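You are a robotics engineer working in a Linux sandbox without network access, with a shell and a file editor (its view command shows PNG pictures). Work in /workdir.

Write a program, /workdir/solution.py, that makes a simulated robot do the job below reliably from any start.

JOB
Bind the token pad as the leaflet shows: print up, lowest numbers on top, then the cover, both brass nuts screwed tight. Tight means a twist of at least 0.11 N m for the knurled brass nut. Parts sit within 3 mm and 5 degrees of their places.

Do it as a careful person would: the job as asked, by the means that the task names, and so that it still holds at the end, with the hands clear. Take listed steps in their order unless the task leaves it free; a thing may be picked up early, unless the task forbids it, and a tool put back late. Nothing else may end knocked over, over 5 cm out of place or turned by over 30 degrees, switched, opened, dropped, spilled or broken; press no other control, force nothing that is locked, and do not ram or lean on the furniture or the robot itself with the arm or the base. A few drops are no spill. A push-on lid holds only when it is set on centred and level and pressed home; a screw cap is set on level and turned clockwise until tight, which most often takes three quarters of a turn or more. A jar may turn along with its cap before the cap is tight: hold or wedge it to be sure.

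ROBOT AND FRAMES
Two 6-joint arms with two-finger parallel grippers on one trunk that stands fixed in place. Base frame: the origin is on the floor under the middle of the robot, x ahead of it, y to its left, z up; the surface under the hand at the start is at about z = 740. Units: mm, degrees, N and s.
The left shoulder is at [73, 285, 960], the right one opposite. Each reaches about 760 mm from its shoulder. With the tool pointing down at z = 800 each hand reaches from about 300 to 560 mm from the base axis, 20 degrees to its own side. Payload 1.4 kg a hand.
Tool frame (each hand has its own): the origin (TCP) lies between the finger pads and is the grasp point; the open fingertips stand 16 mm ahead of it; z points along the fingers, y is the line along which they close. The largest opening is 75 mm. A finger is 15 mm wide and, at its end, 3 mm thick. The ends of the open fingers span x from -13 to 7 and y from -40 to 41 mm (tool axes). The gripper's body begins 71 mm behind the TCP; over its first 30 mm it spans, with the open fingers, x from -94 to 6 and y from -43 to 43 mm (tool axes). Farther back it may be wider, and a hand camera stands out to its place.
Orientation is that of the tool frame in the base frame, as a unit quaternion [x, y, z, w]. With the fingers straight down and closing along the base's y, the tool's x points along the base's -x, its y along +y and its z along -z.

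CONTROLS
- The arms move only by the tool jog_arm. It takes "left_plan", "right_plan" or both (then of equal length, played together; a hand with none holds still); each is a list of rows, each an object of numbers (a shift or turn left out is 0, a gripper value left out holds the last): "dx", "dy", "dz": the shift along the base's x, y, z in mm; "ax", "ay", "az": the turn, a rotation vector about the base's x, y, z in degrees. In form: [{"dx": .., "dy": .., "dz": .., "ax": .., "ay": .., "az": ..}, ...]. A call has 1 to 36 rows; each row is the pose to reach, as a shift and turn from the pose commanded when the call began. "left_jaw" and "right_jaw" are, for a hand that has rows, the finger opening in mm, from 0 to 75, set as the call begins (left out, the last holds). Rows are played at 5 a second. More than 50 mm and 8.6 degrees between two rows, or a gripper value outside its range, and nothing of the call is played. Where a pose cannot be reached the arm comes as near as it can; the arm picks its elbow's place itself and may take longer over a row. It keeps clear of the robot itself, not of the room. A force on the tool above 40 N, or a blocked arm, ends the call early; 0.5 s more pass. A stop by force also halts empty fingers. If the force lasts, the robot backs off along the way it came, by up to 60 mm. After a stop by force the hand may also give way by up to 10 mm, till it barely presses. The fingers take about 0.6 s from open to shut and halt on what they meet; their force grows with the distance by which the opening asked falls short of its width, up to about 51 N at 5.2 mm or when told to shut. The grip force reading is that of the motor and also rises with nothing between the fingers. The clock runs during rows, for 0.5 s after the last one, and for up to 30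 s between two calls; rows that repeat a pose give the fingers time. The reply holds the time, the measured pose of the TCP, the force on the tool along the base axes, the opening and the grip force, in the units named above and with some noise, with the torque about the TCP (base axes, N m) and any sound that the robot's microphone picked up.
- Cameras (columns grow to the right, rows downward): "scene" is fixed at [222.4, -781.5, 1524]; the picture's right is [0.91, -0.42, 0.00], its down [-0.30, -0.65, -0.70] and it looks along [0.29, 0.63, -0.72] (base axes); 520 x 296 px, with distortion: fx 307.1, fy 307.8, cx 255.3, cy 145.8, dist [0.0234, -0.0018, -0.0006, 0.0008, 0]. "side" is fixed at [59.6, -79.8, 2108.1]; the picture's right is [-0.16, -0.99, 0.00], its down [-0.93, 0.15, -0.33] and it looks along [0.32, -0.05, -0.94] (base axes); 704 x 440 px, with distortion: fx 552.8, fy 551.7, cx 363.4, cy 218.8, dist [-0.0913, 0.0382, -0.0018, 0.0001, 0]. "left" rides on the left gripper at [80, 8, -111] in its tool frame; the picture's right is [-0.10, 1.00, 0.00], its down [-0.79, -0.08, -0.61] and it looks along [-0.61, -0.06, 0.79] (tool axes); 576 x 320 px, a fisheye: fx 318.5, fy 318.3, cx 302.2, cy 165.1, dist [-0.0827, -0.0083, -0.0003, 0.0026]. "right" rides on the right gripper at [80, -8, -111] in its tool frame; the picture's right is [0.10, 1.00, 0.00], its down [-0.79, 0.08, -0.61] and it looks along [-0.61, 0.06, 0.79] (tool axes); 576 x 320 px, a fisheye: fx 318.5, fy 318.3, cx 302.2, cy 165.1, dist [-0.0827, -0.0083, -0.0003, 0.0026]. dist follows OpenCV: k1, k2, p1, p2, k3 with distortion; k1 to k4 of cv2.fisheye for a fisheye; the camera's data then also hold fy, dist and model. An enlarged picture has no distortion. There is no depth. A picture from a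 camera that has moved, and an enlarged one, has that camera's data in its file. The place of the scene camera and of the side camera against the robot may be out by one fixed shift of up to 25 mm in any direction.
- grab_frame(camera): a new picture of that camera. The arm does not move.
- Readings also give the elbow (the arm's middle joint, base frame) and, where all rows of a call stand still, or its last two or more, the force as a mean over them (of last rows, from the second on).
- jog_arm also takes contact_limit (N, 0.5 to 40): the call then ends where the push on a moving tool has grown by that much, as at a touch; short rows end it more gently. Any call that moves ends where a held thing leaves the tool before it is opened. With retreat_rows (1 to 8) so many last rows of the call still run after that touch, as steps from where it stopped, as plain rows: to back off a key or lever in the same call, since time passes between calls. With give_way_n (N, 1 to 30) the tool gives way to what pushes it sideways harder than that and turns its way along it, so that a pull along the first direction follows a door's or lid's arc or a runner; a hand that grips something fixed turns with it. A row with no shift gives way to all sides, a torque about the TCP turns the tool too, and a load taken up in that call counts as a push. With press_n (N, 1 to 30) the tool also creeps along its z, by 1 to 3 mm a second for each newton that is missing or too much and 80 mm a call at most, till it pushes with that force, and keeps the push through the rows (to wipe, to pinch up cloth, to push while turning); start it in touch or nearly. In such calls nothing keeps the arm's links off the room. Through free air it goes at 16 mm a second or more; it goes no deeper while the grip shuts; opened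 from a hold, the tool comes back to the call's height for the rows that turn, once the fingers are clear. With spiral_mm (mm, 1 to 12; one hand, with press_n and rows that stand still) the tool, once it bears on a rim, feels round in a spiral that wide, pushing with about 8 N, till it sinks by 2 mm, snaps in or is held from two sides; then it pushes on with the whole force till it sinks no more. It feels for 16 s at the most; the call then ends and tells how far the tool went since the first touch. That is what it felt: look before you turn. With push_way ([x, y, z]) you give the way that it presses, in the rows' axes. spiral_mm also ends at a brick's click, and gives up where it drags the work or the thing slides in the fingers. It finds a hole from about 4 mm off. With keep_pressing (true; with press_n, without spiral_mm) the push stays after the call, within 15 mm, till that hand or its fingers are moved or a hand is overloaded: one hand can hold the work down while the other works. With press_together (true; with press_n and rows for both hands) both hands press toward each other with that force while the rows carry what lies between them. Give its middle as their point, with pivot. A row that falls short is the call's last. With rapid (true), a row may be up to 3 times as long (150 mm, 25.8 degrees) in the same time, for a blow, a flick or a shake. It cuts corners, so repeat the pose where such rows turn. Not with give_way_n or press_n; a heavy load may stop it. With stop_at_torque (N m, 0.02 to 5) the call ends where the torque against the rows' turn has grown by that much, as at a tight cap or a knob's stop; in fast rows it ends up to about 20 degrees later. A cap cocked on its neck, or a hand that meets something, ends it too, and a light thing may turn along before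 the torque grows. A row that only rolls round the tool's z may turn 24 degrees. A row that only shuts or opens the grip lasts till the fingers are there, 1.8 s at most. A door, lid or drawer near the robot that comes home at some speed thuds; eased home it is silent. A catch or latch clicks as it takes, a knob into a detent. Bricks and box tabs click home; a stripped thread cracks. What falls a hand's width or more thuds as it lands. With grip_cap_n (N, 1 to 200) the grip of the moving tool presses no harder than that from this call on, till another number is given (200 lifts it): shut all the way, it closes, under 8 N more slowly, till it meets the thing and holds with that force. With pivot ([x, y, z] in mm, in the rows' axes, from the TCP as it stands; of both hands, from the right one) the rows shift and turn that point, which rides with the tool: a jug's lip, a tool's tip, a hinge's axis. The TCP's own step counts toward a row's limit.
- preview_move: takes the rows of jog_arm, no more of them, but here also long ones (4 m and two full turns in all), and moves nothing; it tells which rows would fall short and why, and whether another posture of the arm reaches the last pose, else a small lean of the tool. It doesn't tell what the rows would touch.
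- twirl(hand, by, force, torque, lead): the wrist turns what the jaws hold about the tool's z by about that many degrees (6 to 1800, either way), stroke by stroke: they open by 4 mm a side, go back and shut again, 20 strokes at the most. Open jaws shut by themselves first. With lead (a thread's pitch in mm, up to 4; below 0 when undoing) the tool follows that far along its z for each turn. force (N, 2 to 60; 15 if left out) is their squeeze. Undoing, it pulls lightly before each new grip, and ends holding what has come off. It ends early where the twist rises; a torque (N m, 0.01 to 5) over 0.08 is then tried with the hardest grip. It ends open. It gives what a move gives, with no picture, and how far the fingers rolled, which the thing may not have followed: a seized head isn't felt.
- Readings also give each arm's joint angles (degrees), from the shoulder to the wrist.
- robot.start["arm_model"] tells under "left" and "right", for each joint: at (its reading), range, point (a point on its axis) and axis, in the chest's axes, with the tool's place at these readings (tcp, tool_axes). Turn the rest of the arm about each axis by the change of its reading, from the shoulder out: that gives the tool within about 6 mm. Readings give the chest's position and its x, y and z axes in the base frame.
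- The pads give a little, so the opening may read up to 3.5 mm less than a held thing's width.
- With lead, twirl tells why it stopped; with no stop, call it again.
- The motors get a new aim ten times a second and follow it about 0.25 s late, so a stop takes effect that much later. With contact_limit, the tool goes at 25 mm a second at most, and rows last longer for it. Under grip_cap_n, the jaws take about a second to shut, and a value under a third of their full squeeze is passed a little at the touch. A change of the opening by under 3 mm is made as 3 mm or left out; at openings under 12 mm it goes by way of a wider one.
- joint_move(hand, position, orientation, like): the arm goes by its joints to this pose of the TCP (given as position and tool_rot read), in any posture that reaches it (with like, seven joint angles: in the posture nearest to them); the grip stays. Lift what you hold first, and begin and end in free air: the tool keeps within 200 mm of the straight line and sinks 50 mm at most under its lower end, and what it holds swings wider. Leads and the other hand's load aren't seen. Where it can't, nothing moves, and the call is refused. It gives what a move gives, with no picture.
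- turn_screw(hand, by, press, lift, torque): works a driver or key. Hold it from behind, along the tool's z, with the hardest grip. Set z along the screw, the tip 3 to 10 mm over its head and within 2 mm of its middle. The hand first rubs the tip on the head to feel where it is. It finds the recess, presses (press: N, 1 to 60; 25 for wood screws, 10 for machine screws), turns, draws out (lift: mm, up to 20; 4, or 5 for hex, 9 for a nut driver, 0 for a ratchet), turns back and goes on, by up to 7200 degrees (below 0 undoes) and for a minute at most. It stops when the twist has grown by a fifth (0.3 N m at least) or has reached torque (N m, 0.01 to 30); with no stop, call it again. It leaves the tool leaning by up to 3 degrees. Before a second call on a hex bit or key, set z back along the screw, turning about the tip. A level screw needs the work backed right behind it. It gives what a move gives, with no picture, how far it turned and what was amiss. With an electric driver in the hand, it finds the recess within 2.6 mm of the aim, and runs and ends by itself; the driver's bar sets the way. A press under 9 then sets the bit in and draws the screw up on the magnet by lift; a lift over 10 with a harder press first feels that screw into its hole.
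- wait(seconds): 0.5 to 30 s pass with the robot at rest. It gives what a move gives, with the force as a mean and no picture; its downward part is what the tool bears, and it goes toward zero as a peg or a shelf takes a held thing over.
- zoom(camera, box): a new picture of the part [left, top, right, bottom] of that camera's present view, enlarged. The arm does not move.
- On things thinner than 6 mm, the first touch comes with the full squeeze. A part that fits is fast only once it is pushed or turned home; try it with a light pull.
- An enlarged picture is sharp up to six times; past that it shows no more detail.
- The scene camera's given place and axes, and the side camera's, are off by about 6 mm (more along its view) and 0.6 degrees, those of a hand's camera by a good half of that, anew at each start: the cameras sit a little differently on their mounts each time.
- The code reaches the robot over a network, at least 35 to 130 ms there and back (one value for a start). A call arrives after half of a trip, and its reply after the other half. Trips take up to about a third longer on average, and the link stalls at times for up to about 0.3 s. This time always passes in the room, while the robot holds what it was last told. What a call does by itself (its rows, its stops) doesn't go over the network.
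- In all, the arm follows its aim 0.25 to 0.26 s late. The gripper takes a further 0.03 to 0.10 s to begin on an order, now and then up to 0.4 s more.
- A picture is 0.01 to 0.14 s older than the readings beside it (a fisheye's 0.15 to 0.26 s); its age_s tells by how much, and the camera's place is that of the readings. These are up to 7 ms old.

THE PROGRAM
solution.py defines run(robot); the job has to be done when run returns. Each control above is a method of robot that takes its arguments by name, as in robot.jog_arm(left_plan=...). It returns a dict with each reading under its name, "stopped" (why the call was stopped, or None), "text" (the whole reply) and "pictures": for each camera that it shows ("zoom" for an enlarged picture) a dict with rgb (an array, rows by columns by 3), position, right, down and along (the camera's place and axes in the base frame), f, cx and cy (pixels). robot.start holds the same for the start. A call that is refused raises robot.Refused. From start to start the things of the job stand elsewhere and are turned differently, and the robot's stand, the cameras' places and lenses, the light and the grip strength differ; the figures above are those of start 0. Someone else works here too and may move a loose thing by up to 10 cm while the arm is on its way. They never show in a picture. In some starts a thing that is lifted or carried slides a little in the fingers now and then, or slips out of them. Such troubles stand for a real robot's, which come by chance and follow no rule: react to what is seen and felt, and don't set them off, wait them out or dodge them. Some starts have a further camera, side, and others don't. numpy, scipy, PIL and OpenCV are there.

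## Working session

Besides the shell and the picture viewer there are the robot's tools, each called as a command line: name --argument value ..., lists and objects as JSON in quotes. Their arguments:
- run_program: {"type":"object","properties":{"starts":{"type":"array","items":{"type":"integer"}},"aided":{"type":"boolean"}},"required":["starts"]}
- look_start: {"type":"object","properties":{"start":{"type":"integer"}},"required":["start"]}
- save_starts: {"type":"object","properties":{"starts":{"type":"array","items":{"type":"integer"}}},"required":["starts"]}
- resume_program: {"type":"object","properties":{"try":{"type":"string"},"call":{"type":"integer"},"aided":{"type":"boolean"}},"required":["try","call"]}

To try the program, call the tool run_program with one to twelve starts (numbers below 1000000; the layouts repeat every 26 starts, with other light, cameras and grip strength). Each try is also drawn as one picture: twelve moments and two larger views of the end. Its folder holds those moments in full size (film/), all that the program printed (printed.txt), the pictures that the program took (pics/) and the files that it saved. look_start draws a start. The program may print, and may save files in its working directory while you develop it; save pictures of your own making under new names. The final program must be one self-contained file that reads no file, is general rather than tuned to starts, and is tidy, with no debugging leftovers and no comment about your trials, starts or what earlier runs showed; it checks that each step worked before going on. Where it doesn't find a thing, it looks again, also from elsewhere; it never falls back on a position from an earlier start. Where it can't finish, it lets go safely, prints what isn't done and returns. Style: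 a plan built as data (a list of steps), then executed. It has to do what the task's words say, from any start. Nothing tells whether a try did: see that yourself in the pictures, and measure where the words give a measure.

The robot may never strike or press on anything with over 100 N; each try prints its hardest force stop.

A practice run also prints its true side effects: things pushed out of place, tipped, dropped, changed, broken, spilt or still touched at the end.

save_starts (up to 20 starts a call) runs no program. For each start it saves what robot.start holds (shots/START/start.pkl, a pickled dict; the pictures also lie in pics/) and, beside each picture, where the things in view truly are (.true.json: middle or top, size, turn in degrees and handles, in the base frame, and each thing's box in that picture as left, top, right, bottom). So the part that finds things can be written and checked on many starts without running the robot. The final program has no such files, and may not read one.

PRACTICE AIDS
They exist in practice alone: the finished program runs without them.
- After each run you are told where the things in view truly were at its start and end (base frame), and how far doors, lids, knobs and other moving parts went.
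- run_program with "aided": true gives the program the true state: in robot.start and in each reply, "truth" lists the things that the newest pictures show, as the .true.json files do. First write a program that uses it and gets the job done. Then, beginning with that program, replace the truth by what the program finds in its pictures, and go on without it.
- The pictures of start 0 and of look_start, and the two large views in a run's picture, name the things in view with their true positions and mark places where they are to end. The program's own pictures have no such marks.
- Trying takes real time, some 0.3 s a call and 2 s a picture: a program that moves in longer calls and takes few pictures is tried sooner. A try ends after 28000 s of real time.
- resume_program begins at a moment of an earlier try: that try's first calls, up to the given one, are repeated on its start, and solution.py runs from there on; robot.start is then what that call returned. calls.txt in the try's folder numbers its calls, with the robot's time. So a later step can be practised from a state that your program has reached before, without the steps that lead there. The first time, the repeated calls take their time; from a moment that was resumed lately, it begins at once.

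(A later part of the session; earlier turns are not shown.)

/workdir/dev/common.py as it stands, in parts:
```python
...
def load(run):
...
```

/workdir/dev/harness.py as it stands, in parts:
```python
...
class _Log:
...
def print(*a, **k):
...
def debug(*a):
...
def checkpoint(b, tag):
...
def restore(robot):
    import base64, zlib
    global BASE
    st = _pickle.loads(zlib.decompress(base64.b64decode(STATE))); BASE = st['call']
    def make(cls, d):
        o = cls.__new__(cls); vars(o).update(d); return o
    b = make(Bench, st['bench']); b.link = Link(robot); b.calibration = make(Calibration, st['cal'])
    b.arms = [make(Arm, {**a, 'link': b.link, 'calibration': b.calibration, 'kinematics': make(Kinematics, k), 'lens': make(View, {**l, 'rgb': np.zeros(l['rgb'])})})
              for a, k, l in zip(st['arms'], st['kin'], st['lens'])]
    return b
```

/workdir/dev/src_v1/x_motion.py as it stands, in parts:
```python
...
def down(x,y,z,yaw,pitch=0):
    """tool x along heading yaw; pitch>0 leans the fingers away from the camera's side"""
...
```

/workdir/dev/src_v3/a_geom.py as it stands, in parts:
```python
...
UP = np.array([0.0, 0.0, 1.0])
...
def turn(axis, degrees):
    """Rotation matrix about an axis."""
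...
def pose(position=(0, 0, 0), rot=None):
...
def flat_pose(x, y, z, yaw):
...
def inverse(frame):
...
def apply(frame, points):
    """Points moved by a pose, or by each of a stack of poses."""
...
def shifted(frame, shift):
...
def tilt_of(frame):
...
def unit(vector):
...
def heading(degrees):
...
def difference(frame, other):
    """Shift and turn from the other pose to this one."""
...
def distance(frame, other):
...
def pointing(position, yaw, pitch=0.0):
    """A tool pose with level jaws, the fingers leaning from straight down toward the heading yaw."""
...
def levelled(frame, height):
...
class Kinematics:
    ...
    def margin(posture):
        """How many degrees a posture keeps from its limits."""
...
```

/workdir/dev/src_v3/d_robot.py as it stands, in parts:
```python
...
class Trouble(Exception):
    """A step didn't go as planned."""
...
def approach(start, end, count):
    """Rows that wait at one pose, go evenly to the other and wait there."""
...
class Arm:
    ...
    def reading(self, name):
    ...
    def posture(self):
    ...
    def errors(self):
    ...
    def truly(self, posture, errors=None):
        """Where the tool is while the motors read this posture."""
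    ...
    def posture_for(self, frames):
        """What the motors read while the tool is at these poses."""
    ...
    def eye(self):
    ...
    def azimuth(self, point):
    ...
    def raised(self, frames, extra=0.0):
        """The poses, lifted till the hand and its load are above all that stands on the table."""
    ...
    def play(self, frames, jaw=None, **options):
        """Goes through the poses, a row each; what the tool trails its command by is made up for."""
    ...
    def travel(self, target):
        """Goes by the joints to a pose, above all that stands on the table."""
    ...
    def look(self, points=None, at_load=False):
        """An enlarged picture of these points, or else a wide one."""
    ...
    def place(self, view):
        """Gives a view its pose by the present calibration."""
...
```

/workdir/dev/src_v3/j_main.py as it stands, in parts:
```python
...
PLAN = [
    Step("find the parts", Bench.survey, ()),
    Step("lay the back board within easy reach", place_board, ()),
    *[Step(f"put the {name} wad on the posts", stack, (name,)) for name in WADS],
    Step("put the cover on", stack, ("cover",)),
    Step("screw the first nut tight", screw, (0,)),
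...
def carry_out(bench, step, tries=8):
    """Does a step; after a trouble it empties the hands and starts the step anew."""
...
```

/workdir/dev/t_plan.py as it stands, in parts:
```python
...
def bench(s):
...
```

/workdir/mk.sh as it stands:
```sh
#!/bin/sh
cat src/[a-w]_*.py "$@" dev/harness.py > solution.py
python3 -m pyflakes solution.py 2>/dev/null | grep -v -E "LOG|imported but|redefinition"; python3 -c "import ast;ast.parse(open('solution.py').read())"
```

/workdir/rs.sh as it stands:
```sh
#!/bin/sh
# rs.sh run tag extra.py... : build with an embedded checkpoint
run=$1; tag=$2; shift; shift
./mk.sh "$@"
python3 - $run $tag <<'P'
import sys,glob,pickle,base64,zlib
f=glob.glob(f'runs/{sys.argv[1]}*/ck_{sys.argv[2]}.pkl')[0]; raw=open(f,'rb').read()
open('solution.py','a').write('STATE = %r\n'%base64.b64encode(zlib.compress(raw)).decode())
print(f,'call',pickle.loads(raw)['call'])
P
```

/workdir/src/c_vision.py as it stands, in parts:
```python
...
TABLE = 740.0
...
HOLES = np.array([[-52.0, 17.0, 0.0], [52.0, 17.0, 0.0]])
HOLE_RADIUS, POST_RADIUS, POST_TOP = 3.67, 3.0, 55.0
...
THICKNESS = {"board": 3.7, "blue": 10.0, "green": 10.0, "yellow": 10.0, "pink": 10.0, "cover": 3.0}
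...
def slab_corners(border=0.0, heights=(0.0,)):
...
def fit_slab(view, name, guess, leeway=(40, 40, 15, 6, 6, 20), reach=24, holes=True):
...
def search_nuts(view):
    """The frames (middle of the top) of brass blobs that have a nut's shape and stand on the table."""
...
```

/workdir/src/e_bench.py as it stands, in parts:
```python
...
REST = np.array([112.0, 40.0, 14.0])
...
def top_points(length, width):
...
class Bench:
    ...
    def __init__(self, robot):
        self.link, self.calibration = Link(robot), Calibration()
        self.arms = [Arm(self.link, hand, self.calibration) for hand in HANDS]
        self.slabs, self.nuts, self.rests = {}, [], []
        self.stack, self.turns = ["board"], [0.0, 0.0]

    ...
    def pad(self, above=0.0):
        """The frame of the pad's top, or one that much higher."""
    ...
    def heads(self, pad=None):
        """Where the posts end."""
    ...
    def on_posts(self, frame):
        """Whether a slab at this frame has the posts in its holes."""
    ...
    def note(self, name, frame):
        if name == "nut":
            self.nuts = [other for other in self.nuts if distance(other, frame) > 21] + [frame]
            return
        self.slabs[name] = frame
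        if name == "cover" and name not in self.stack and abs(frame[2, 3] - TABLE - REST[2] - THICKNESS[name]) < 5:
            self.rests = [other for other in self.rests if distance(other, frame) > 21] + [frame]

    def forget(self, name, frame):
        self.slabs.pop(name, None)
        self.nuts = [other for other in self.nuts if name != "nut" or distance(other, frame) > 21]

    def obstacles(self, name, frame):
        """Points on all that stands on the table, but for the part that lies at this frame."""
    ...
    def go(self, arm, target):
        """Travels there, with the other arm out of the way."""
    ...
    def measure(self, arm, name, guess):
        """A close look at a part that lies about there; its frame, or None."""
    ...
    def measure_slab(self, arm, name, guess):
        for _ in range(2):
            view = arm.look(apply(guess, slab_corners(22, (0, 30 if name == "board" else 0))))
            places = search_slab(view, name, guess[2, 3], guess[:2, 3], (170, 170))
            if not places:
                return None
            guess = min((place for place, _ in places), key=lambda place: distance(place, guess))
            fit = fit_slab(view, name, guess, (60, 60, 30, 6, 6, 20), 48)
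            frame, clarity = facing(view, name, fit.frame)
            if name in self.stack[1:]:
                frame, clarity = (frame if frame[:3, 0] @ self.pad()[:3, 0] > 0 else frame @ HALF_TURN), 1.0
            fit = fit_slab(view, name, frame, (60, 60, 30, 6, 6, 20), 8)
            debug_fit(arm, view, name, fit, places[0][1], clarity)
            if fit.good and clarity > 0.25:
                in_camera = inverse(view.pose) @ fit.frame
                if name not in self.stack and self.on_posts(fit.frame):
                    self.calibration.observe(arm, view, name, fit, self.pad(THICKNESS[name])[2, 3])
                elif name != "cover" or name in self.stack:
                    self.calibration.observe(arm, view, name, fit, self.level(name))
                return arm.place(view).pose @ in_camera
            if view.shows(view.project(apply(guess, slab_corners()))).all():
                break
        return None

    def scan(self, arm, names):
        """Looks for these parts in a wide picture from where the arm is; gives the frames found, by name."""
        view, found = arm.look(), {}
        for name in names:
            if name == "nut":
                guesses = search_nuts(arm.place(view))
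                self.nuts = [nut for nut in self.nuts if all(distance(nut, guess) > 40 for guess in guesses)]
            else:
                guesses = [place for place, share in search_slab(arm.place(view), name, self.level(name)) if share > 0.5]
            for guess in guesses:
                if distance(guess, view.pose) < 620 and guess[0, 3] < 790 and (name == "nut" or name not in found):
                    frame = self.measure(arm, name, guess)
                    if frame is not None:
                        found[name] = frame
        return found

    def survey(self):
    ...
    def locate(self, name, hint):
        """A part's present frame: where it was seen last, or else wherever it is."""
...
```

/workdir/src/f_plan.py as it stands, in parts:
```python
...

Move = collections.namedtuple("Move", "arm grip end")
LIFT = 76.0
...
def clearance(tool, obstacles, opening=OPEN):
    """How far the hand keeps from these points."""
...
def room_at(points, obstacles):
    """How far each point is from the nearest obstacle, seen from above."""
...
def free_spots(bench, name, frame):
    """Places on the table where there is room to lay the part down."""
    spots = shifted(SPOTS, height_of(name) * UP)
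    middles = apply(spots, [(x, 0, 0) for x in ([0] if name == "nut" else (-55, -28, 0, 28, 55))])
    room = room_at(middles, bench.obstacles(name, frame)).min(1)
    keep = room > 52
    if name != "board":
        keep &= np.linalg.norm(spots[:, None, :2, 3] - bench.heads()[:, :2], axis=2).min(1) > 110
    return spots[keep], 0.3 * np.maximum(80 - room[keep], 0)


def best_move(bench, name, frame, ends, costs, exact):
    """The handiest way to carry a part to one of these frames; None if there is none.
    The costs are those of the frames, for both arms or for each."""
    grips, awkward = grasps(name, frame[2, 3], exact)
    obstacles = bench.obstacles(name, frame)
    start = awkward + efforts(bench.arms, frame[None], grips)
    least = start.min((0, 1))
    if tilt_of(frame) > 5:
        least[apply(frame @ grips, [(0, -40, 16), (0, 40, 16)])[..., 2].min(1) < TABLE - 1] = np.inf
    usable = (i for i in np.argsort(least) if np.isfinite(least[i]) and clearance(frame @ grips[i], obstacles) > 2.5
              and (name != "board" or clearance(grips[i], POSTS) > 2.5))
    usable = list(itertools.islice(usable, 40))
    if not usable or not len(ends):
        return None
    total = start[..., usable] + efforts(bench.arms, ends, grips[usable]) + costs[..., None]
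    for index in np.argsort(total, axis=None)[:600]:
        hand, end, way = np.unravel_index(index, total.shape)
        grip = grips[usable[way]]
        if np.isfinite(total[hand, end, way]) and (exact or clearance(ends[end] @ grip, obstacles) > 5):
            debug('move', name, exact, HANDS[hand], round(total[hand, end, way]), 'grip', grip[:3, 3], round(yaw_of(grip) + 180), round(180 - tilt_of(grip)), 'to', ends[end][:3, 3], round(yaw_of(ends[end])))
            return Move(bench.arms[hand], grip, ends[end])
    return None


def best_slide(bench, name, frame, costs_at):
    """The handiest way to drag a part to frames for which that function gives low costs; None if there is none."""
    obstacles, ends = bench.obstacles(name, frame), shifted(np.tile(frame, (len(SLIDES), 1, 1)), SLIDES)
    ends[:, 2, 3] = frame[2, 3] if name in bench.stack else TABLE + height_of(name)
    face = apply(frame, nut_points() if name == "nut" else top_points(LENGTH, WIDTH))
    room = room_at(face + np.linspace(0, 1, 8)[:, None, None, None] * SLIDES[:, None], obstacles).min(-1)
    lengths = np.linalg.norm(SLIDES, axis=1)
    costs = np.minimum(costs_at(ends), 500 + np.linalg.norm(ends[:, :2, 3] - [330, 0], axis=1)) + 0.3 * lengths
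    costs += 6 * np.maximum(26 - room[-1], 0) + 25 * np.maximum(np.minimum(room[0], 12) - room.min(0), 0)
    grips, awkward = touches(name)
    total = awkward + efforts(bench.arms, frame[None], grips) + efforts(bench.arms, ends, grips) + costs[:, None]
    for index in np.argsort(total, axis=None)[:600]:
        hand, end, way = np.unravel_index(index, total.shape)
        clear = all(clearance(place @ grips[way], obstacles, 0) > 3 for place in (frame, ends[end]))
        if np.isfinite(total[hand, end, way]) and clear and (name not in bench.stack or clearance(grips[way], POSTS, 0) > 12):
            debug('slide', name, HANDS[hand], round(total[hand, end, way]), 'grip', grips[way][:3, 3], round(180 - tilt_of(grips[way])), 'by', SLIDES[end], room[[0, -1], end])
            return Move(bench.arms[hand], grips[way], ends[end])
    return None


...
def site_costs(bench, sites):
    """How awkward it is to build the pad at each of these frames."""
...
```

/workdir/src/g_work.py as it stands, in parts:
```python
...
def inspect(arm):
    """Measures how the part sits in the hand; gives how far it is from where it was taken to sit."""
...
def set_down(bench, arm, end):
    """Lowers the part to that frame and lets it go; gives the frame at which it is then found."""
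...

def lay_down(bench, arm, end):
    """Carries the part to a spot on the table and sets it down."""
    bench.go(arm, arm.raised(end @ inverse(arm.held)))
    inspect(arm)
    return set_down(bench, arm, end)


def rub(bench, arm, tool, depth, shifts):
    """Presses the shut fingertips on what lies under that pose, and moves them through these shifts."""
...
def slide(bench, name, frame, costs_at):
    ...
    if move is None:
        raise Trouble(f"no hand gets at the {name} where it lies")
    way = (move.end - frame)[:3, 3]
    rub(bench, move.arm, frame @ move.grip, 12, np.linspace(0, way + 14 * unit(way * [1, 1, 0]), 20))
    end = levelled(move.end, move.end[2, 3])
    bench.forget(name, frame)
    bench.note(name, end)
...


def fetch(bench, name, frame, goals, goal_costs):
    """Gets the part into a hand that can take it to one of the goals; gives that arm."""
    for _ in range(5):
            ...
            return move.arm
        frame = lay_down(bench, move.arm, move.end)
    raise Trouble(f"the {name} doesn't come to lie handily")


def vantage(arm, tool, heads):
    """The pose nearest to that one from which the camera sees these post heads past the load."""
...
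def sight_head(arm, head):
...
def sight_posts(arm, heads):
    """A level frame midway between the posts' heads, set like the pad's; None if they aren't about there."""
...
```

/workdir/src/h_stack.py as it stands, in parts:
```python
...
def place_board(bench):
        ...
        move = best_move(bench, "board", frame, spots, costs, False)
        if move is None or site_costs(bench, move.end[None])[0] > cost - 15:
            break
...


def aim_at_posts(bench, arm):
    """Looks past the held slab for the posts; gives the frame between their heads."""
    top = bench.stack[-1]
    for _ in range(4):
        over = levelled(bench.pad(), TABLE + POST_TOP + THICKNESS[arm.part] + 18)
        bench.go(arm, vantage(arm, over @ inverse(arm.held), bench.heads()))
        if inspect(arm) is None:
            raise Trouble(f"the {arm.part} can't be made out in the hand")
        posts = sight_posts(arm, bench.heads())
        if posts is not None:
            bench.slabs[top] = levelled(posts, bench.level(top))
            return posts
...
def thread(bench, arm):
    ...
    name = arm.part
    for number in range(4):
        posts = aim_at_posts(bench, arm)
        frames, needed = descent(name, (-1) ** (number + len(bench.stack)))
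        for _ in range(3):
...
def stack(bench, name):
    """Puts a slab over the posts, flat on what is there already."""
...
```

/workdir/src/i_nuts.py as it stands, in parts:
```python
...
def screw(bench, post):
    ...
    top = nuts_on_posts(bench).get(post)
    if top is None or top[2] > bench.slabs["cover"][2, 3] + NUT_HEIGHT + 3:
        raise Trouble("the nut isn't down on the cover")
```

```bash
cd /workdir && rm -rf dev/src_v4 && cp -r src dev/src_v4 && python3 - <<'P'
import re
def sub(f, a, b):
    s=open(f).read(); assert s.count(a)==1, (f, a, s.count(a)); open(f,'w').write(s.replace(a,b))
e='src/e_bench.py'
sub(e,'self.slabs, self.nuts, self.rests = {}, [], []','self.slabs, self.nuts, self.rests, self.bumps = {}, [], [], []')
sub(e,'''        self.slabs[name] = frame
        if name == "cover" and name not in self.stack and abs(frame[2, 3] - TABLE - REST[2] - THICKNESS[name]) < 5:
            self.rests = [other for other in self.rests if distance(other, frame) > 21] + [frame]
''','''        self.slabs[name] = frame
        if name in self.stack or self.on_posts(frame):
            return
        gap = frame[2, 3] - TABLE - THICKNESS[name]
        if name == "cover" and abs(gap - REST[2]) < 5:
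            self.rests = [other for other in self.rests if distance(other, frame) > 21] + [frame]
        if gap > 8 or tilt_of(frame) > 3.5:
            self.bumps.append(frame)    # something lies under the slab there
''')
sub(e,'''            guess = min((place for place, _ in places), key=lambda place: distance(place, guess))
''','''            nearest = min((place for place, _ in places), key=lambda place: distance(place, guess))
            guess = guess if tilt_of(guess) > 4 and distance(nearest, guess) < 20 else nearest
''')
sub(e,'''        view, found = arm.look(), {}
        for name in names:
            if name == "nut":
                guesses = search_nuts(arm.place(view))
                self.nuts = [nut for nut in self.nuts if all(distance(nut, guess) > 40 for guess in guesses)]
            else:
''','''        view, found = arm.look(), {}
        for name in names:
            if name == "nut":
                guesses = search_nuts(arm.place(view))
            else:
''')
sub(e,'''            self.nuts = [other for other in self.nuts if distance(other, frame) > 21] + [frame]
            return
''','''            self.nuts = [other for other in self.nuts if distance(other, frame) > 21] + [frame]
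            return
''')
f='src/f_plan.py'
sub(f,'"Move", "arm grip end")','"Move", "arm grip ends")')
sub(f,'''    room = room_at(middles, bench.obstacles(name, frame)).min(1)
''','''    bumps = [apply(bump, top_points(*REST[:2])) for bump in bench.bumps]
    room = room_at(middles, np.vstack([bench.obstacles(name, frame), *bumps])).min(1)
''')
sub(f,'''            return Move(bench.arms[hand], grip, ends[end])
''','''            return Move(bench.arms[hand], grip, ends[np.argsort(total[hand, :, way])])
''')
sub(f,'''            return Move(bench.arms[hand], grips[way], ends[end])
''','''            return Move(bench.arms[hand], grips[way], ends[[end]])
''')
g='src/g_work.py'
sub(g,'''def lay_down(bench, arm, end):
    """Carries the part to a spot on the table and sets it down."""
    bench.go(arm, arm.raised(end @ inverse(arm.held)))
    inspect(arm)
    return set_down(bench, arm, end)
''','''def lay_down(bench, arm, spots):
    """Sets the part down on the first of these spots that the hand gets at; gives its frame."""
    grip, obstacles = inverse(arm.held), bench.obstacles(arm.part, arm.tool() @ arm.held)
    spots = spots[np.minimum(arm.margin(spots @ grip), arm.margin(arm.raised(spots @ grip))) > 1]
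    if not len(spots):
        raise Trouble(f"there is no room to lay the {arm.part} down")
    spot = next((spot for spot in spots[:200] if clearance(spot @ grip, obstacles) > 5), spots[0])
    bench.go(arm, arm.raised(spot @ grip))
    inspect(arm)
    return set_down(bench, arm, spot)
''')
sub(g,'''    way = (move.end - frame)[:3, 3]
    rub(bench, move.arm, frame @ move.grip, 12, np.linspace(0, way + 14 * unit(way * [1, 1, 0]), 20))
    end = levelled(move.end, move.end[2, 3])
''','''    end = levelled(move.ends[0], move.ends[0, 2, 3])
    way = (end - frame)[:3, 3]
    rub(bench, move.arm, frame @ move.grip, 12, np.linspace(0, way + 14 * unit(way * [1, 1, 0]), 20))
''')
sub(g,'frame = lay_down(bench, move.arm, move.end)','frame = lay_down(bench, move.arm, move.ends)')
sub(g,'''                obstacles = bench.obstacles(name, frame)
                for spot in spots[np.argsort(costs)[:200]]:
                    if clearance(spot @ inverse(arm.held), obstacles) > 5:
                        lay_down(bench, arm, spot)
                        break
''','''                lay_down(bench, arm, spots[np.argsort(costs)])
''')
h='src/h_stack.py'
sub(h,'site_costs(bench, move.end[None])[0]','site_costs(bench, move.ends[:1])[0]')
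sub(h,'lay_down(bench, move.arm, move.end)','lay_down(bench, move.arm, move.ends)')
sub(h,'''def aim_at_posts(bench, arm):
    """Looks past the held slab for the posts; gives the frame between their heads."""
    top = bench.stack[-1]
    for _ in range(4):
        over = levelled(bench.pad(), TABLE + POST_TOP + THICKNESS[arm.part] + 18)
        bench.go(arm, vantage(arm, over @ inverse(arm.held), bench.heads()))
        if inspect(arm) is None:
            raise Trouble(f"the {arm.part} can't be made out in the hand")
        posts = sight_posts(arm, bench.heads())
        if posts is not None:
''','''def hovering(arm, pad):
    """The tool's pose that has the held slab a little above the posts of a pad."""
    return levelled(pad, TABLE + POST_TOP + THICKNESS[arm.part] + 18) @ inverse(arm.held)


def close_in(arm, posts):
    """Both posts show only from far aside, and the arm's readings are exact only over short ways. So this
    sights the nearer post again from close by; gives the corrected frame, or None if the post isn't there."""
    tool = hovering(arm, posts)
    head = min(apply(posts, HOLES), key=lambda head: np.linalg.norm(head - apply(tool, arm.lens.pose[:3, 3])))
    arm.travel(vantage(arm, tool, head[None]))
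    seen = sight_head(arm, head)
    debug('close', None if seen is None else seen - head, (arm.tool() - tool)[:3, 3], unit(head - arm.eye()))
    return shifted(posts, seen - head) if seen is not None and np.linalg.norm(seen - head) < 8 else None


def aim_at_posts(bench, arm):
    """Looks past the held slab for the posts; gives the frame between their heads."""
    top = bench.stack[-1]
    for _ in range(4):
        bench.go(arm, vantage(arm, hovering(arm, bench.pad()), bench.heads()))
        if inspect(arm) is None:
            raise Trouble(f"the {arm.part} can't be made out in the hand")
        posts = sight_posts(arm, bench.heads())
        posts = None if posts is None else close_in(arm, posts)
        if posts is not None:
''')
sub(h,'''    for number in range(4):
        posts = aim_at_posts(bench, arm)
        frames, needed''','''    for number, skew in enumerate((0, 0, 0.7, -0.7)):
        posts = aim_at_posts(bench, arm) @ flat_pose(0, 0, 0, skew)
        frames, needed''')
sub('src/i_nuts.py','NUT_HEIGHT + 3:','NUT_HEIGHT + 4:')
sub('dev/harness.py',"b = make(Bench, st['bench']);","b = make(Bench, {'bumps': [], **st['bench']});")
P
grep -n "move.end\b\|\.end\b" src/*.py dev/t_plan.py; cat dev/a1.py | head -40; cat dev/tight.py
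```

```text
dev/t_plan.py:24:        if m: out.append(f'-> {m.end[:2,3]} turn {wrap(yaw_of(m.end)-yaw_of(b.pad())):.0f} c{site_costs(b,m.end[None])[0]:.0f}'); b.slabs['board']=m.end
dev/t_plan.py:36:            b.forget(name,F); F=m.end; b.note(name,F)


def run(robot):
    r = robot.grab_frame(camera='right')
    for t in r['truth']:
        if 'blue' in t['name'] or 'board' in t['name']:
            print('Trouble', {k: t[k] for k in t if k != 'box'})
    print('Trouble', r['right_position'], r['right_tool_rot'])
import re,sys,glob
for d in sorted(glob.glob(f'/workdir/runs/{sys.argv[1]}*')):
    seq=[]; yaw=None
    for line in open(d+'/dbg.txt'):
        l=line.split()
        if len(l)>1 and l[1]=='tighten':
            f=re.findall(r'\[([^\]]*)\]',line)[0].split()
            seq.append((float(l[2]),float(l[4]),float(l[6]),float(f[2]),l[-1]))
        elif len(l)>3 and l[1]=='fit' and l[3]=='cover' and l[4]=='True':
            y=float(re.findall(r'\] (-?[\d.]+) tilt',line)[0]); p=[float(v) for v in re.findall(r'\[([^\]]*)\]',line)[1].split()]
            if seq:
                print(d.split('start')[1],len(seq),' | '.join(f'{a:.2f} T{b:.3f} g{c:.0f} F{e:.0f}' for a,b,c,e,_ in seq[-4:]),'push',seq[-1][4],f'pad turned {(y-yaw+180)%360-180:.0f}'); seq=[]
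            yaw=y
```

```bash
cd /workdir && python3 - <<'P'
def sub(f, a, b):
    s=open(f).read(); assert s.count(a)==1, (f, a, s.count(a)); open(f,'w').write(s.replace(a,b))
e='src/e_bench.py'
sub(e,'''            for guess in guesses:
                if distance(guess, view.pose) < 620 and guess[0, 3] < 790 and (name == "nut" or name not in found):
                    frame = self.measure(arm, name, guess)
                    if frame is not None:
                        found[name] = frame
        return found
''','''            looks = (self.measure(arm, name, guess) for guess in guesses
                     if distance(guess, view.pose) < 620 and guess[0, 3] < 790)
            frames = list(itertools.islice((frame for frame in looks if frame is not None), 3 if name == "nut" else 1))
            if name == "nut":
                self.nuts = frames + [nut for nut in self.nuts if all(distance(nut, frame) > 40 for frame in frames)]
            if frames:
                found[name] = frames[0]
        return found
''')
P
sed -i 's/m\.end\[None\]/m.ends[:1]/g; s/m\.end\b/m.ends[0]/g' dev/t_plan.py
cat > dev/x1.py <<'P'


def run(robot):
    b = restore(robot)
    for step in PLAN[2:4]:
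        carry_out(b, step, 2)
P
./rs.sh 040_start47 back1 dev/x1.py
```

```text
runs/040_start47/ck_back1.pkl call 136
```

resume_program --try "040_start47" --call 136

```text
start 47: the program ran to its end; ended at 480 s after 173 calls; force stops 0; side effects: none; picture: runs/042_start47/film.png
truly, at the start (base frame, mm): back board middle [463.0, 4.0, 767.0], turned -91.0 degrees; blue token wad middle [619.0, 367.0, 745.0], turned -17.0 degrees; green token wad middle [333.0, -40.0, 745.0], turned -103.0 degrees; yellow token wad middle [376.0, 205.0, 745.0], turned -62.0 degrees; pink token wad middle [644.0, -168.0, 745.0], turned 90.0 degrees; red pad cover middle [603.0, 35.0, 755.0], turned -103.0 degrees; knurled brass nut middle [512.0, 199.0, 745.0], turned -40.0 degrees; knurled brass nut middle [411.0, -136.0, 745.0], turned 117.0 degrees; cover rest middle [603.0, 35.0, 747.0], turned -103.0 degrees
truly, at the end (base frame, mm): back board middle [331.0, -428.0, 767.0], turned -127.0 degrees; blue token wad middle [332.0, -428.0, 749.0], turned -127.0 degrees; green token wad middle [331.0, -428.0, 759.0], turned -127.0 degrees; yellow token wad middle [376.0, 205.0, 745.0], turned -62.0 degrees; pink token wad middle [644.0, -168.0, 745.0], turned 90.0 degrees; red pad cover middle [603.0, 35.0, 755.0], turned -103.0 degrees; knurled brass nut middle [512.0, 199.0, 745.0], turned -40.0 degrees; knurled brass nut middle [411.0, -136.0, 745.0], turned 117.0 degrees
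real 340 calls 173
```

```bash
cd /workdir && grep -E "close|RESULT|posts|seat|move" runs/042_start47/dbg.txt | cut -c1-170 | head -40
```

```text
4 seat blue [-3.21 -3.43] 0.12854341207065975 False
4 move blue False left 60 grip [-6.36  0.    8.26] 360 45 to [ 340. -240.  750.] -40
28 move blue True right 0 grip [0. 0. 8.] 360 0 to [459.04 -89.68 753.7 ] 120
47 posts 104.04979696779154 [-0.26 -0.43  0.09]
50 close [ 7.19  2.38 -0.  ] [30.31 10.41  1.3 ] [-0.4   0.02 -0.92]
59 RESULT blue FAIL [15.94  2.14] [1.8 1.6 3.7]
104 posts 105.73035748348774 [ 1.65 -1.06  2.87]
107 close [-0.81  0.52 -0.  ] [-20.29  21.37   0.69] [ 0.17 -0.29 -0.94]
119 RESULT blue PASS [16.06 16.66] [-1.4  0.4  0.4]
127 seat blue [1.65 1.31] 0.18712781911683665 True
127 seat blue [1.65 1.31] 0.18712781911683665 True
127 seat blue [1.65 1.31] 0.18712781911683665 True
132 seat green [-14.4  -14.21] 0.11311533698959841 False
132 move green True right 0 grip [0. 0. 8.] 180 0 to [ 315.45 -424.61  763.7 ] -126
149 posts 104.63859186289812 [-2.83 -1.53  0.94]
152 close [-0.27 -0.13 -0.  ] [-20.1   19.96   0.38] [ 0.31  0.01 -0.95]
164 RESULT green PASS [16.85 17.6 ] [-1.6  0.7  0.2]
172 seat green [0.73 0.71] 0.10158007471233002 True
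172 seat green [0.73 0.71] 0.10158007471233002 True
172 seat green [0.73 0.71] 0.10158007471233002 True
```

```bash
cd /workdir && awk '$1>=40 && $1<=108' runs/042_start47/dbg.txt | cut -c1-170 | head -70
```

```text
41 fit right blue True [1.   1.   0.68 0.64 1.   1.  ] [ 336.74 -242.47  826.85] -40.09 tilt 0.84 []
41 inhand [ 0.07 -0.63 -0.13 -0.07 -0.14  0.05]
45 fit right blue True [1.   1.   0.7  0.55 0.31 1.  ] [ 359.19 -150.45  862.49] 120.14 tilt 0.54 []
45 inhand [-0.56 -0.22 -0.01  0.01 -0.16 -0.18]
46 round [ 470.31 -143.57  795.  ] tilt 0.0 score 0.9 found 1.0 err 0.064
47 round [417.93 -53.66 795.  ] tilt 0.0 score 0.89 found 1.0 err 0.051
47 posts 104.04979696779154 [-0.26 -0.43  0.09]
50 round [ 477.47 -141.23  795.09] tilt 0.0 score 0.92 found 1.0 err 0.045
50 close [ 7.19  2.38 -0.  ] [30.31 10.41  1.3 ] [-0.4   0.02 -0.92]
51 settle True [0.64 0.14 1.43 0.65 0.15 1.25]
52 settle False [-0.77 -1.03 -0.41 -0.77 -1.01 -0.68]
53 settle True [-0.02  0.79 -0.44 -0.24  0.66 -0.44]
54 settle False [ 0.62 -0.14 -0.29  0.42 -0.26 -0.17]
56 fit right blue True [1.   1.   0.66 0.41 0.25 1.  ] [467.13 -88.15 810.38] 120.25 tilt 6.04 []
56 inhand [-0.12  0.41 -0.18  0.33 -0.07  0.03]
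59 fit right blue True [1.   1.   0.66 0.45 0.56 1.  ] [463.57 -88.28 795.53] 119.95 tilt 7.76 []
59 inhand [ 0.54 -0.39 -0.18  0.06 -6.16  0.27]
59 RESULT blue FAIL [15.94  2.14] [1.8 1.6 3.7]
64 fit right blue True [1.   1.   0.61 0.61 0.56 1.  ] [ 358.47 -148.17  853.16] 120.33 tilt 1.15 []
64 inhand [-0.06  0.42  0.12  0.05 -0.26 -0.04]
99 fit right board True [1.   0.33 0.86 0.84 0.   0.  ] [ 317.26 -425.72  743.78] -126.1 tilt 0.6 [0.92 1.  ]
99 cal right board False [-147.   -353.65    0.33   -1.39    1.14  114.39] 129053.3
99 cal right board True [ 0.   -0.    0.09 -0.01  0.6  -0.  ] 0.2
102 fit right blue True [1.   1.   0.66 0.55 0.94 1.  ] [ 236.34 -397.09  841.89] -126.24 tilt 0.84 []
102 inhand [-0.08 -0.51  0.01 -0.01 -0.02 -0.05]
103 round [ 364.74 -395.7   795.  ] tilt 0.0 score 0.88 found 1.0 err 0.038
104 round [ 302.57 -481.23  795.  ] tilt 0.0 score 0.89 found 1.0 err 0.031
104 posts 105.73035748348774 [ 1.65 -1.06  2.87]
107 round [ 362.42 -394.22  797.87] tilt 0.0 score 0.88 found 1.0 err 0.061
107 close [-0.81  0.52 -0.  ] [-20.29  21.37   0.69] [ 0.17 -0.29 -0.94]
108 settle True [-0.17 -0.72  0.12 -0.13 -0.73 -0.23]
```

View /workdir/runs/042_start47/film.png

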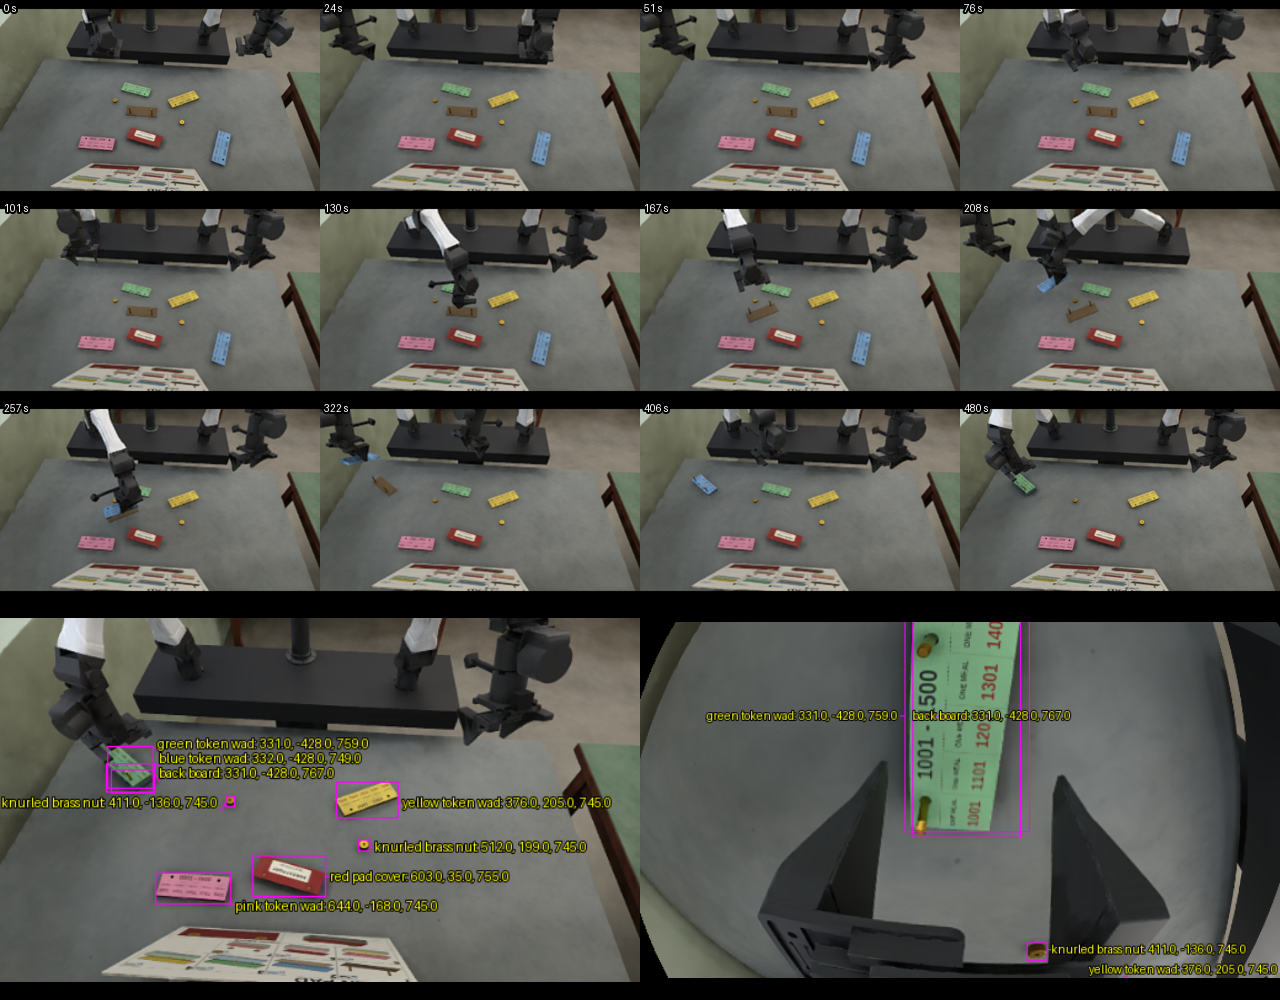

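```bash
cd /workdir && python3 - <<'P'
import pickle,numpy as np
np.set_printoptions(suppress=True,precision=1,linewidth=160)
L=pickle.load(open('runs/042_start47/log.pkl','rb'))
for i in range(41,66):
    n,kw,r=L[i]
    if 'right_position' in r: print(i,n,len(kw.get('right_plan',[])),np.array(r['right_position']),np.array(r['right_joint angles']),np.array(r['right_wrist_force']))
P
cat dev/t_err.py | head -60
```

```text
42 jog_arm 36 [ 372.5 -135.7  881.1] [ 34.2  16.5   0.  108.5  48.9  88.6 -84.1] [ 0.4 -0.3  0.2]
43 jog_arm 1 [ 371.7 -136.3  875.9] [ 34.   16.6   0.  109.6  47.6  88.3 -84. ] [ 0.8  0.5 -0.5]
44 wait 0 [ 371.6 -136.3  875.9] [ 34.1  16.6   0.  109.6  47.6  88.3 -84. ] [-0.3  2.2  0.2]
48 jog_arm 12 [501.5 -65.6 840.3] [ 32.6  51.5   0.   62.4  59.7  88.9 -85.4] [-0.3  0.1  0.6]
49 wait 0 [501.5 -65.6 840.3] [ 32.6  51.5   0.   62.4  59.7  88.9 -85.4] [-0.2  0.5  0.5]
51 jog_arm 19 [480.8 -73.3 826.1] [ 32.1  51.4   0.   65.   61.8  85.8 -86.3] [ 0.1 -0.1  0.4]
52 jog_arm 12 [479.4 -74.4 824.1] [ 32.1  51.2   0.   66.   61.2  85.8 -86.3] [-0.3  0.5 -0.5]
53 jog_arm 19 [480.  -72.6 824.3] [ 32.2  51.5   0.   65.2  61.6  85.7 -86.4] [-0.5 -0.1  0.5]
54 jog_arm 12 [480.7 -73.6 824.4] [ 32.   51.6   0.   65.   61.8  85.7 -86.5] [-2.2 -0.9  0.8]
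55 wait 0 [480.7 -73.5 824.6] [ 32.   51.6   0.   65.   61.9  85.7 -86.5] [-0.2 -0.3 -0.1]
57 jog_arm 24 [476.5 -73.3 811. ] [ 33.   48.1   0.   75.1  51.4  87.5 -84.9] [1.7 1.4 5.1]
58 wait 0 [476.6 -73.5 811. ] [ 33.   48.1   0.   75.2  51.4  87.5 -84.9] [1.8 1.6 3.7]
60 jog_arm 10 [478.2 -72.9 818.1] [ 32.9  47.8   0.   73.9  52.9  87.6 -85. ] [-0.6 -0.2 -1.8]
61 jog_arm 4 [477.9 -73.7 851.5] [ 32.9  45.5   0.   70.3  58.9  87.6 -85.1] [ 1.7 -0.5 -1.4]
62 jog_arm 12 [ 369.3 -132.1  866.3] [ 38.4  17.8   0.  112.1  43.5  96.1 -79.6] [-4.5 -1.6 -1. ]
63 wait 0 [ 369.1 -132.   866.3] [ 38.5  17.8   0.  112.1  43.5  96.1 -79.6] [-0.2  0.6 -0.6]
from common import *; from draw import *
G=lib('a_geom','b_cam','c_vision'); globals().update(G)
np.set_printoptions(suppress=True,precision=2,linewidth=170)
out={}
for run in ('006_start0','006_start6','006_start9'):
    L=load(run)
    for h in HANDS:
        cast=read_colours(View(pic(L,0,h))).cast
        kin=Kinematics(L[0][2]['arm_model'][h],np.array([0,0,960.]))
        D=[]
        for n,(a,k,r) in enumerate(L):
            if 'tag' not in r or r['tag'][0]!=h: continue
            _,name,F,tag=r['tag']; rr=last_reading(L,n)
            tool=pose(rr[h+'_position'],Rotation.from_quat(rr[h+'_tool_rot']).as_matrix())
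            v=read_colours(View(pic(L,n)),cast,tool,rr[h+'_width'])
            F0,sc=search_slab(v,name,750,F[:2,3],(130,130))
            if F0 is None: continue
            if abs(wrap(yaw_of(F0)-yaw_of(F)))>90: F0=F0@pose(rot=turn(UP,180))
            f=fit_slab(v,name,F0)
            if f.good: D.append(dict(n=n,name=name,F=F,tag=tag,tool=tool,cam=v.pose,seen=f.frame,spread=f.spread,support=f.support,force=rr[h+'_wrist_force'],mom=rr[h+'_moment'],q=rr[h+'_joint angles']))
        out[run,h]=(kin.__dict__,D)
pickle.dump(out,open('err.pkl','wb'))
for (run,h),(k,D) in out.items():
    print(run,h,len(D))
    if run.endswith('6'):
      for d in D:
        tt=d['F']@inverse(d['seen'])@d['tool']; m=inverse(d['tool'])@d['cam']
        print(' ',d['n'],d['tag'],d['tool'][:3,3],'dp',tt[:3,3]-d['tool'][:3,3],'dr',rotvec(tt[:3,:3]@d['tool'][:3,:3].T),'m',m[:3,3],d['spread'].max().round(2))
```

```bash
cd /workdir && cat > dev/x2.py <<'P'


def run(robot):
    b = restore(robot)
    name = 'blue'
    frame = b.locate(name, b.slabs.get(name))
    arm = fetch(b, name, frame, b.pad(THICKNESS[name])[None], np.zeros(1))
    checkpoint(b, 'held')
    tool = hovering(arm, b.pad())
    head = min(b.heads(), key=lambda head: np.linalg.norm(head - apply(tool, arm.lens.pose[:3, 3])))
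    far, close = vantage(arm, tool, b.heads()), vantage(arm, tool, head[None])
    def see(tag):
        s = sight_head(arm, head)
        debug('SEE', tag, None if s is None else (s - head)[:2], arm.reading('joint angles').round(1), arm.reading('moment'))
    for label, target in (('far', far), ('close', close)):
        b.go(arm, target); see(label)
        for j, jn in ((3, 'wrist'), (4, 'swing'), (0, 'azim')):
            for s in (1, -1):
                q = arm.posture_for(target); q[j] += 5 * s
                aside = arm.truly(q)
                arm.play(approach(arm.tool(), aside, 3) + approach(aside, target, 5))
                see(f'{label} {jn} from {s:+d}')
        for s in (1, -1):
            t = target @ pose(rot=turn((1, 0, 0), 6 * s))
            arm.travel(t); see(f'{label} lean {s:+d}')
P
./rs.sh 040_start47 back1 dev/x2.py
```

```text
runs/040_start47/ck_back1.pkl call 136
```

resume_program --try "040_start47" --call 136

```text
start 47: the program ran to its end; ended at 327 s after 99 calls; force stops 0; side effects: vr pad blue is still touched; picture: runs/043_start47/film.png
truly, at the start (base frame, mm): back board middle [463.0, 4.0, 767.0], turned -91.0 degrees; blue token wad middle [619.0, 367.0, 745.0], turned -17.0 degrees; green token wad middle [333.0, -40.0, 745.0], turned -103.0 degrees; yellow token wad middle [376.0, 205.0, 745.0], turned -62.0 degrees; pink token wad middle [644.0, -168.0, 745.0], turned 90.0 degrees; red pad cover middle [603.0, 35.0, 755.0], turned -103.0 degrees; knurled brass nut middle [512.0, 199.0, 745.0], turned -40.0 degrees; knurled brass nut middle [411.0, -136.0, 745.0], turned 117.0 degrees; cover rest middle [603.0, 35.0, 747.0], turned -103.0 degrees
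truly, at the end (base frame, mm): back board middle [476.0, -89.0, 767.0], turned 120.0 degrees; blue token wad middle [493.0, -83.0, 814.0], turned 120.0 degrees; green token wad middle [333.0, -40.0, 745.0], turned -103.0 degrees; yellow token wad middle [376.0, 205.0, 745.0], turned -62.0 degrees; pink token wad middle [644.0, -168.0, 745.0], turned 90.0 degrees; red pad cover middle [603.0, 35.0, 755.0], turned -103.0 degrees; knurled brass nut middle [512.0, 199.0, 745.0], turned -40.0 degrees; knurled brass nut middle [411.0, -136.0, 745.0], turned 117.0 degrees; cover rest middle [603.0, 35.0, 747.0], turned -103.0 degrees; leaflet middle [822.0, 43.0, 873.0], turned -89.0 degrees
real 137 calls 99
```

```bash
cd /workdir && grep -E "SEE|CHECK" runs/043_start47/dbg.txt | cut -c1-170 | head -40
```

```text
43 CHECKPOINT held 179
47 SEE far [0.05 0.1 ] [ 33.8  17.1   0.  109.5  47.8  88.  -84.2] [-0.01  0.05 -0.01]
50 SEE far wrist from +1 [-0.4   0.86] [ 33.9  16.9   0.  109.4  48.   88.5 -84.2] [0.01 0.   0.  ]
53 SEE far wrist from -1 [-0.42  1.21] [ 34.   16.8   0.  109.8  47.4  88.2 -84.3] [-0.01 -0.03  0.01]
56 SEE far swing from +1 [-0.46  0.66] [ 33.8  16.8   0.  109.4  47.7  88.8 -84. ] [ 0.04 -0.04  0.02]
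59 SEE far swing from -1 [-0.05  0.29] [ 33.9  16.7   0.  109.2  48.   87.5 -84.1] [0.03 0.01 0.  ]
62 SEE far azim from +1 [ 0.25 -0.79] [ 34.1  16.6   0.  110.1  47.4  88.9 -84.3] [ 0.03 -0.02  0.01]
65 SEE far azim from -1 [-0.49  1.84] [ 33.7  16.7   0.  109.1  47.9  88.3 -83.8] [-0.02  0.03  0.01]
68 SEE far lean +1 [ 0.39 -0.34] [ 34.5  11.5   0.  116.2  40.   89.2 -83.7] [ 0.    0.02 -0.03]
71 SEE far lean -1 [-1.25 -1.01] [ 33.8  21.9   0.  102.5  55.5  88.  -84.2] [-0.03 -0.01  0.  ]
74 SEE close [6.92 2.21] [ 32.2  51.6   0.   62.7  59.8  88.2 -85.9] [-0.01 -0.02 -0.03]
77 SEE close wrist from +1 [7.19 2.3 ] [ 32.2  52.7   0.   61.5  60.2  88.1 -86. ] [-0.03 -0.02 -0.01]
80 SEE close wrist from -1 [6.59 2.22] [ 32.2  51.8   0.   62.4  59.5  88.3 -85.9] [ 0.04  0.   -0.02]
84 SEE close swing from +1 [6.8 3.3] [ 32.3  51.8   0.   62.   60.   88.8 -85.8] [-0.01 -0.01  0.02]
87 SEE close swing from -1 [6.97 2.66] [ 32.2  51.8   0.   61.7  60.2  87.4 -85.8] [ 0.02 -0.01  0.02]
90 SEE close azim from +1 [6.4  1.45] [ 32.5  51.5   0.   63.3  59.3  88.6 -85.8] [0.01 0.02 0.03]
93 SEE close azim from -1 [6.5  4.02] [ 32.1  51.8   0.   61.7  60.1  88.6 -85.5] [0.02 0.   0.  ]
96 SEE close lean +1 [3.33 0.83] [ 32.4  45.4   0.   73.1  49.1  88.7 -85.8] [-0.05  0.   -0.03]
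99 SEE close lean -1 None [ 32.4  59.9   0.   47.4  72.3  88.3 -85.4] [-0.02 -0.02 -0.06]
```

```bash
cd /workdir && cat > dev/x3.py <<'P'


def run(robot):
    b = restore(robot)
    arm = b.arms[1]
    debug('CAL', arm.errors())
    pad = b.pad()
    out = heading(arm.azimuth(pad[:3, 3]))
    for yaw, lean in ((120, 0), (120, 6), (120, -6), (30, 0)):
        for r in (-130, -90, -50, -20, 10, 30, 45):
            t = pointing(pad[:3, 3] * [1, 1, 0] + 835 * UP + r * out, yaw) @ pose(rot=turn((1, 0, 0), lean))
            if arm.margin(t) < 2:
                continue
            b.go(arm, t)
            view = arm.look(apply(pad, slab_corners(22, (0, 30))))
            fit = fit_slab(view, 'board', pad, (60, 60, 30, 6, 6, 20), 48)
            fit = fit_slab(view, 'board', fit.frame, (60, 60, 30, 6, 6, 20), 8)
            d = difference(fit.frame, pad); R = turn(UP, -arm.azimuth(pad[:3, 3]))
            debug('SEE', yaw, lean, r, fit.good, R @ d[:3], R @ d[3:], arm.reading('joint angles').round(1), arm.posture().round(1))
P
./rs.sh 040_start47 back1 dev/x3.py
```

```text
runs/040_start47/ck_back1.pkl call 136
```

resume_program --try "040_start47" --call 136

```text
start 47: the program ran to its end; ended at 274 s after 81 calls; force stops 0; side effects: none; picture: runs/044_start47/film.png
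truly, at the start (base frame, mm): back board middle [463.0, 4.0, 767.0], turned -91.0 degrees; blue token wad middle [619.0, 367.0, 745.0], turned -17.0 degrees; green token wad middle [333.0, -40.0, 745.0], turned -103.0 degrees; yellow token wad middle [376.0, 205.0, 745.0], turned -62.0 degrees; pink token wad middle [644.0, -168.0, 745.0], turned 90.0 degrees; red pad cover middle [603.0, 35.0, 755.0], turned -103.0 degrees; knurled brass nut middle [512.0, 199.0, 745.0], turned -40.0 degrees; knurled brass nut middle [411.0, -136.0, 745.0], turned 117.0 degrees; cover rest middle [603.0, 35.0, 747.0], turned -103.0 degrees
truly, at the end (base frame, mm): back board middle [476.0, -89.0, 767.0], turned 120.0 degrees; blue token wad middle [619.0, 367.0, 745.0], turned -17.0 degrees; green token wad middle [333.0, -40.0, 745.0], turned -103.0 degrees; yellow token wad middle [376.0, 205.0, 745.0], turned -62.0 degrees; pink token wad middle [644.0, -168.0, 745.0], turned 90.0 degrees; red pad cover middle [603.0, 35.0, 755.0], turned -103.0 degrees; knurled brass nut middle [512.0, 199.0, 745.0], turned -40.0 degrees; knurled brass nut middle [411.0, -136.0, 745.0], turned 117.0 degrees; cover rest middle [603.0, 35.0, 747.0], turned -103.0 degrees; leaflet middle [822.0, 43.0, 873.0], turned -89.0 degrees
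real 82 calls 81
```

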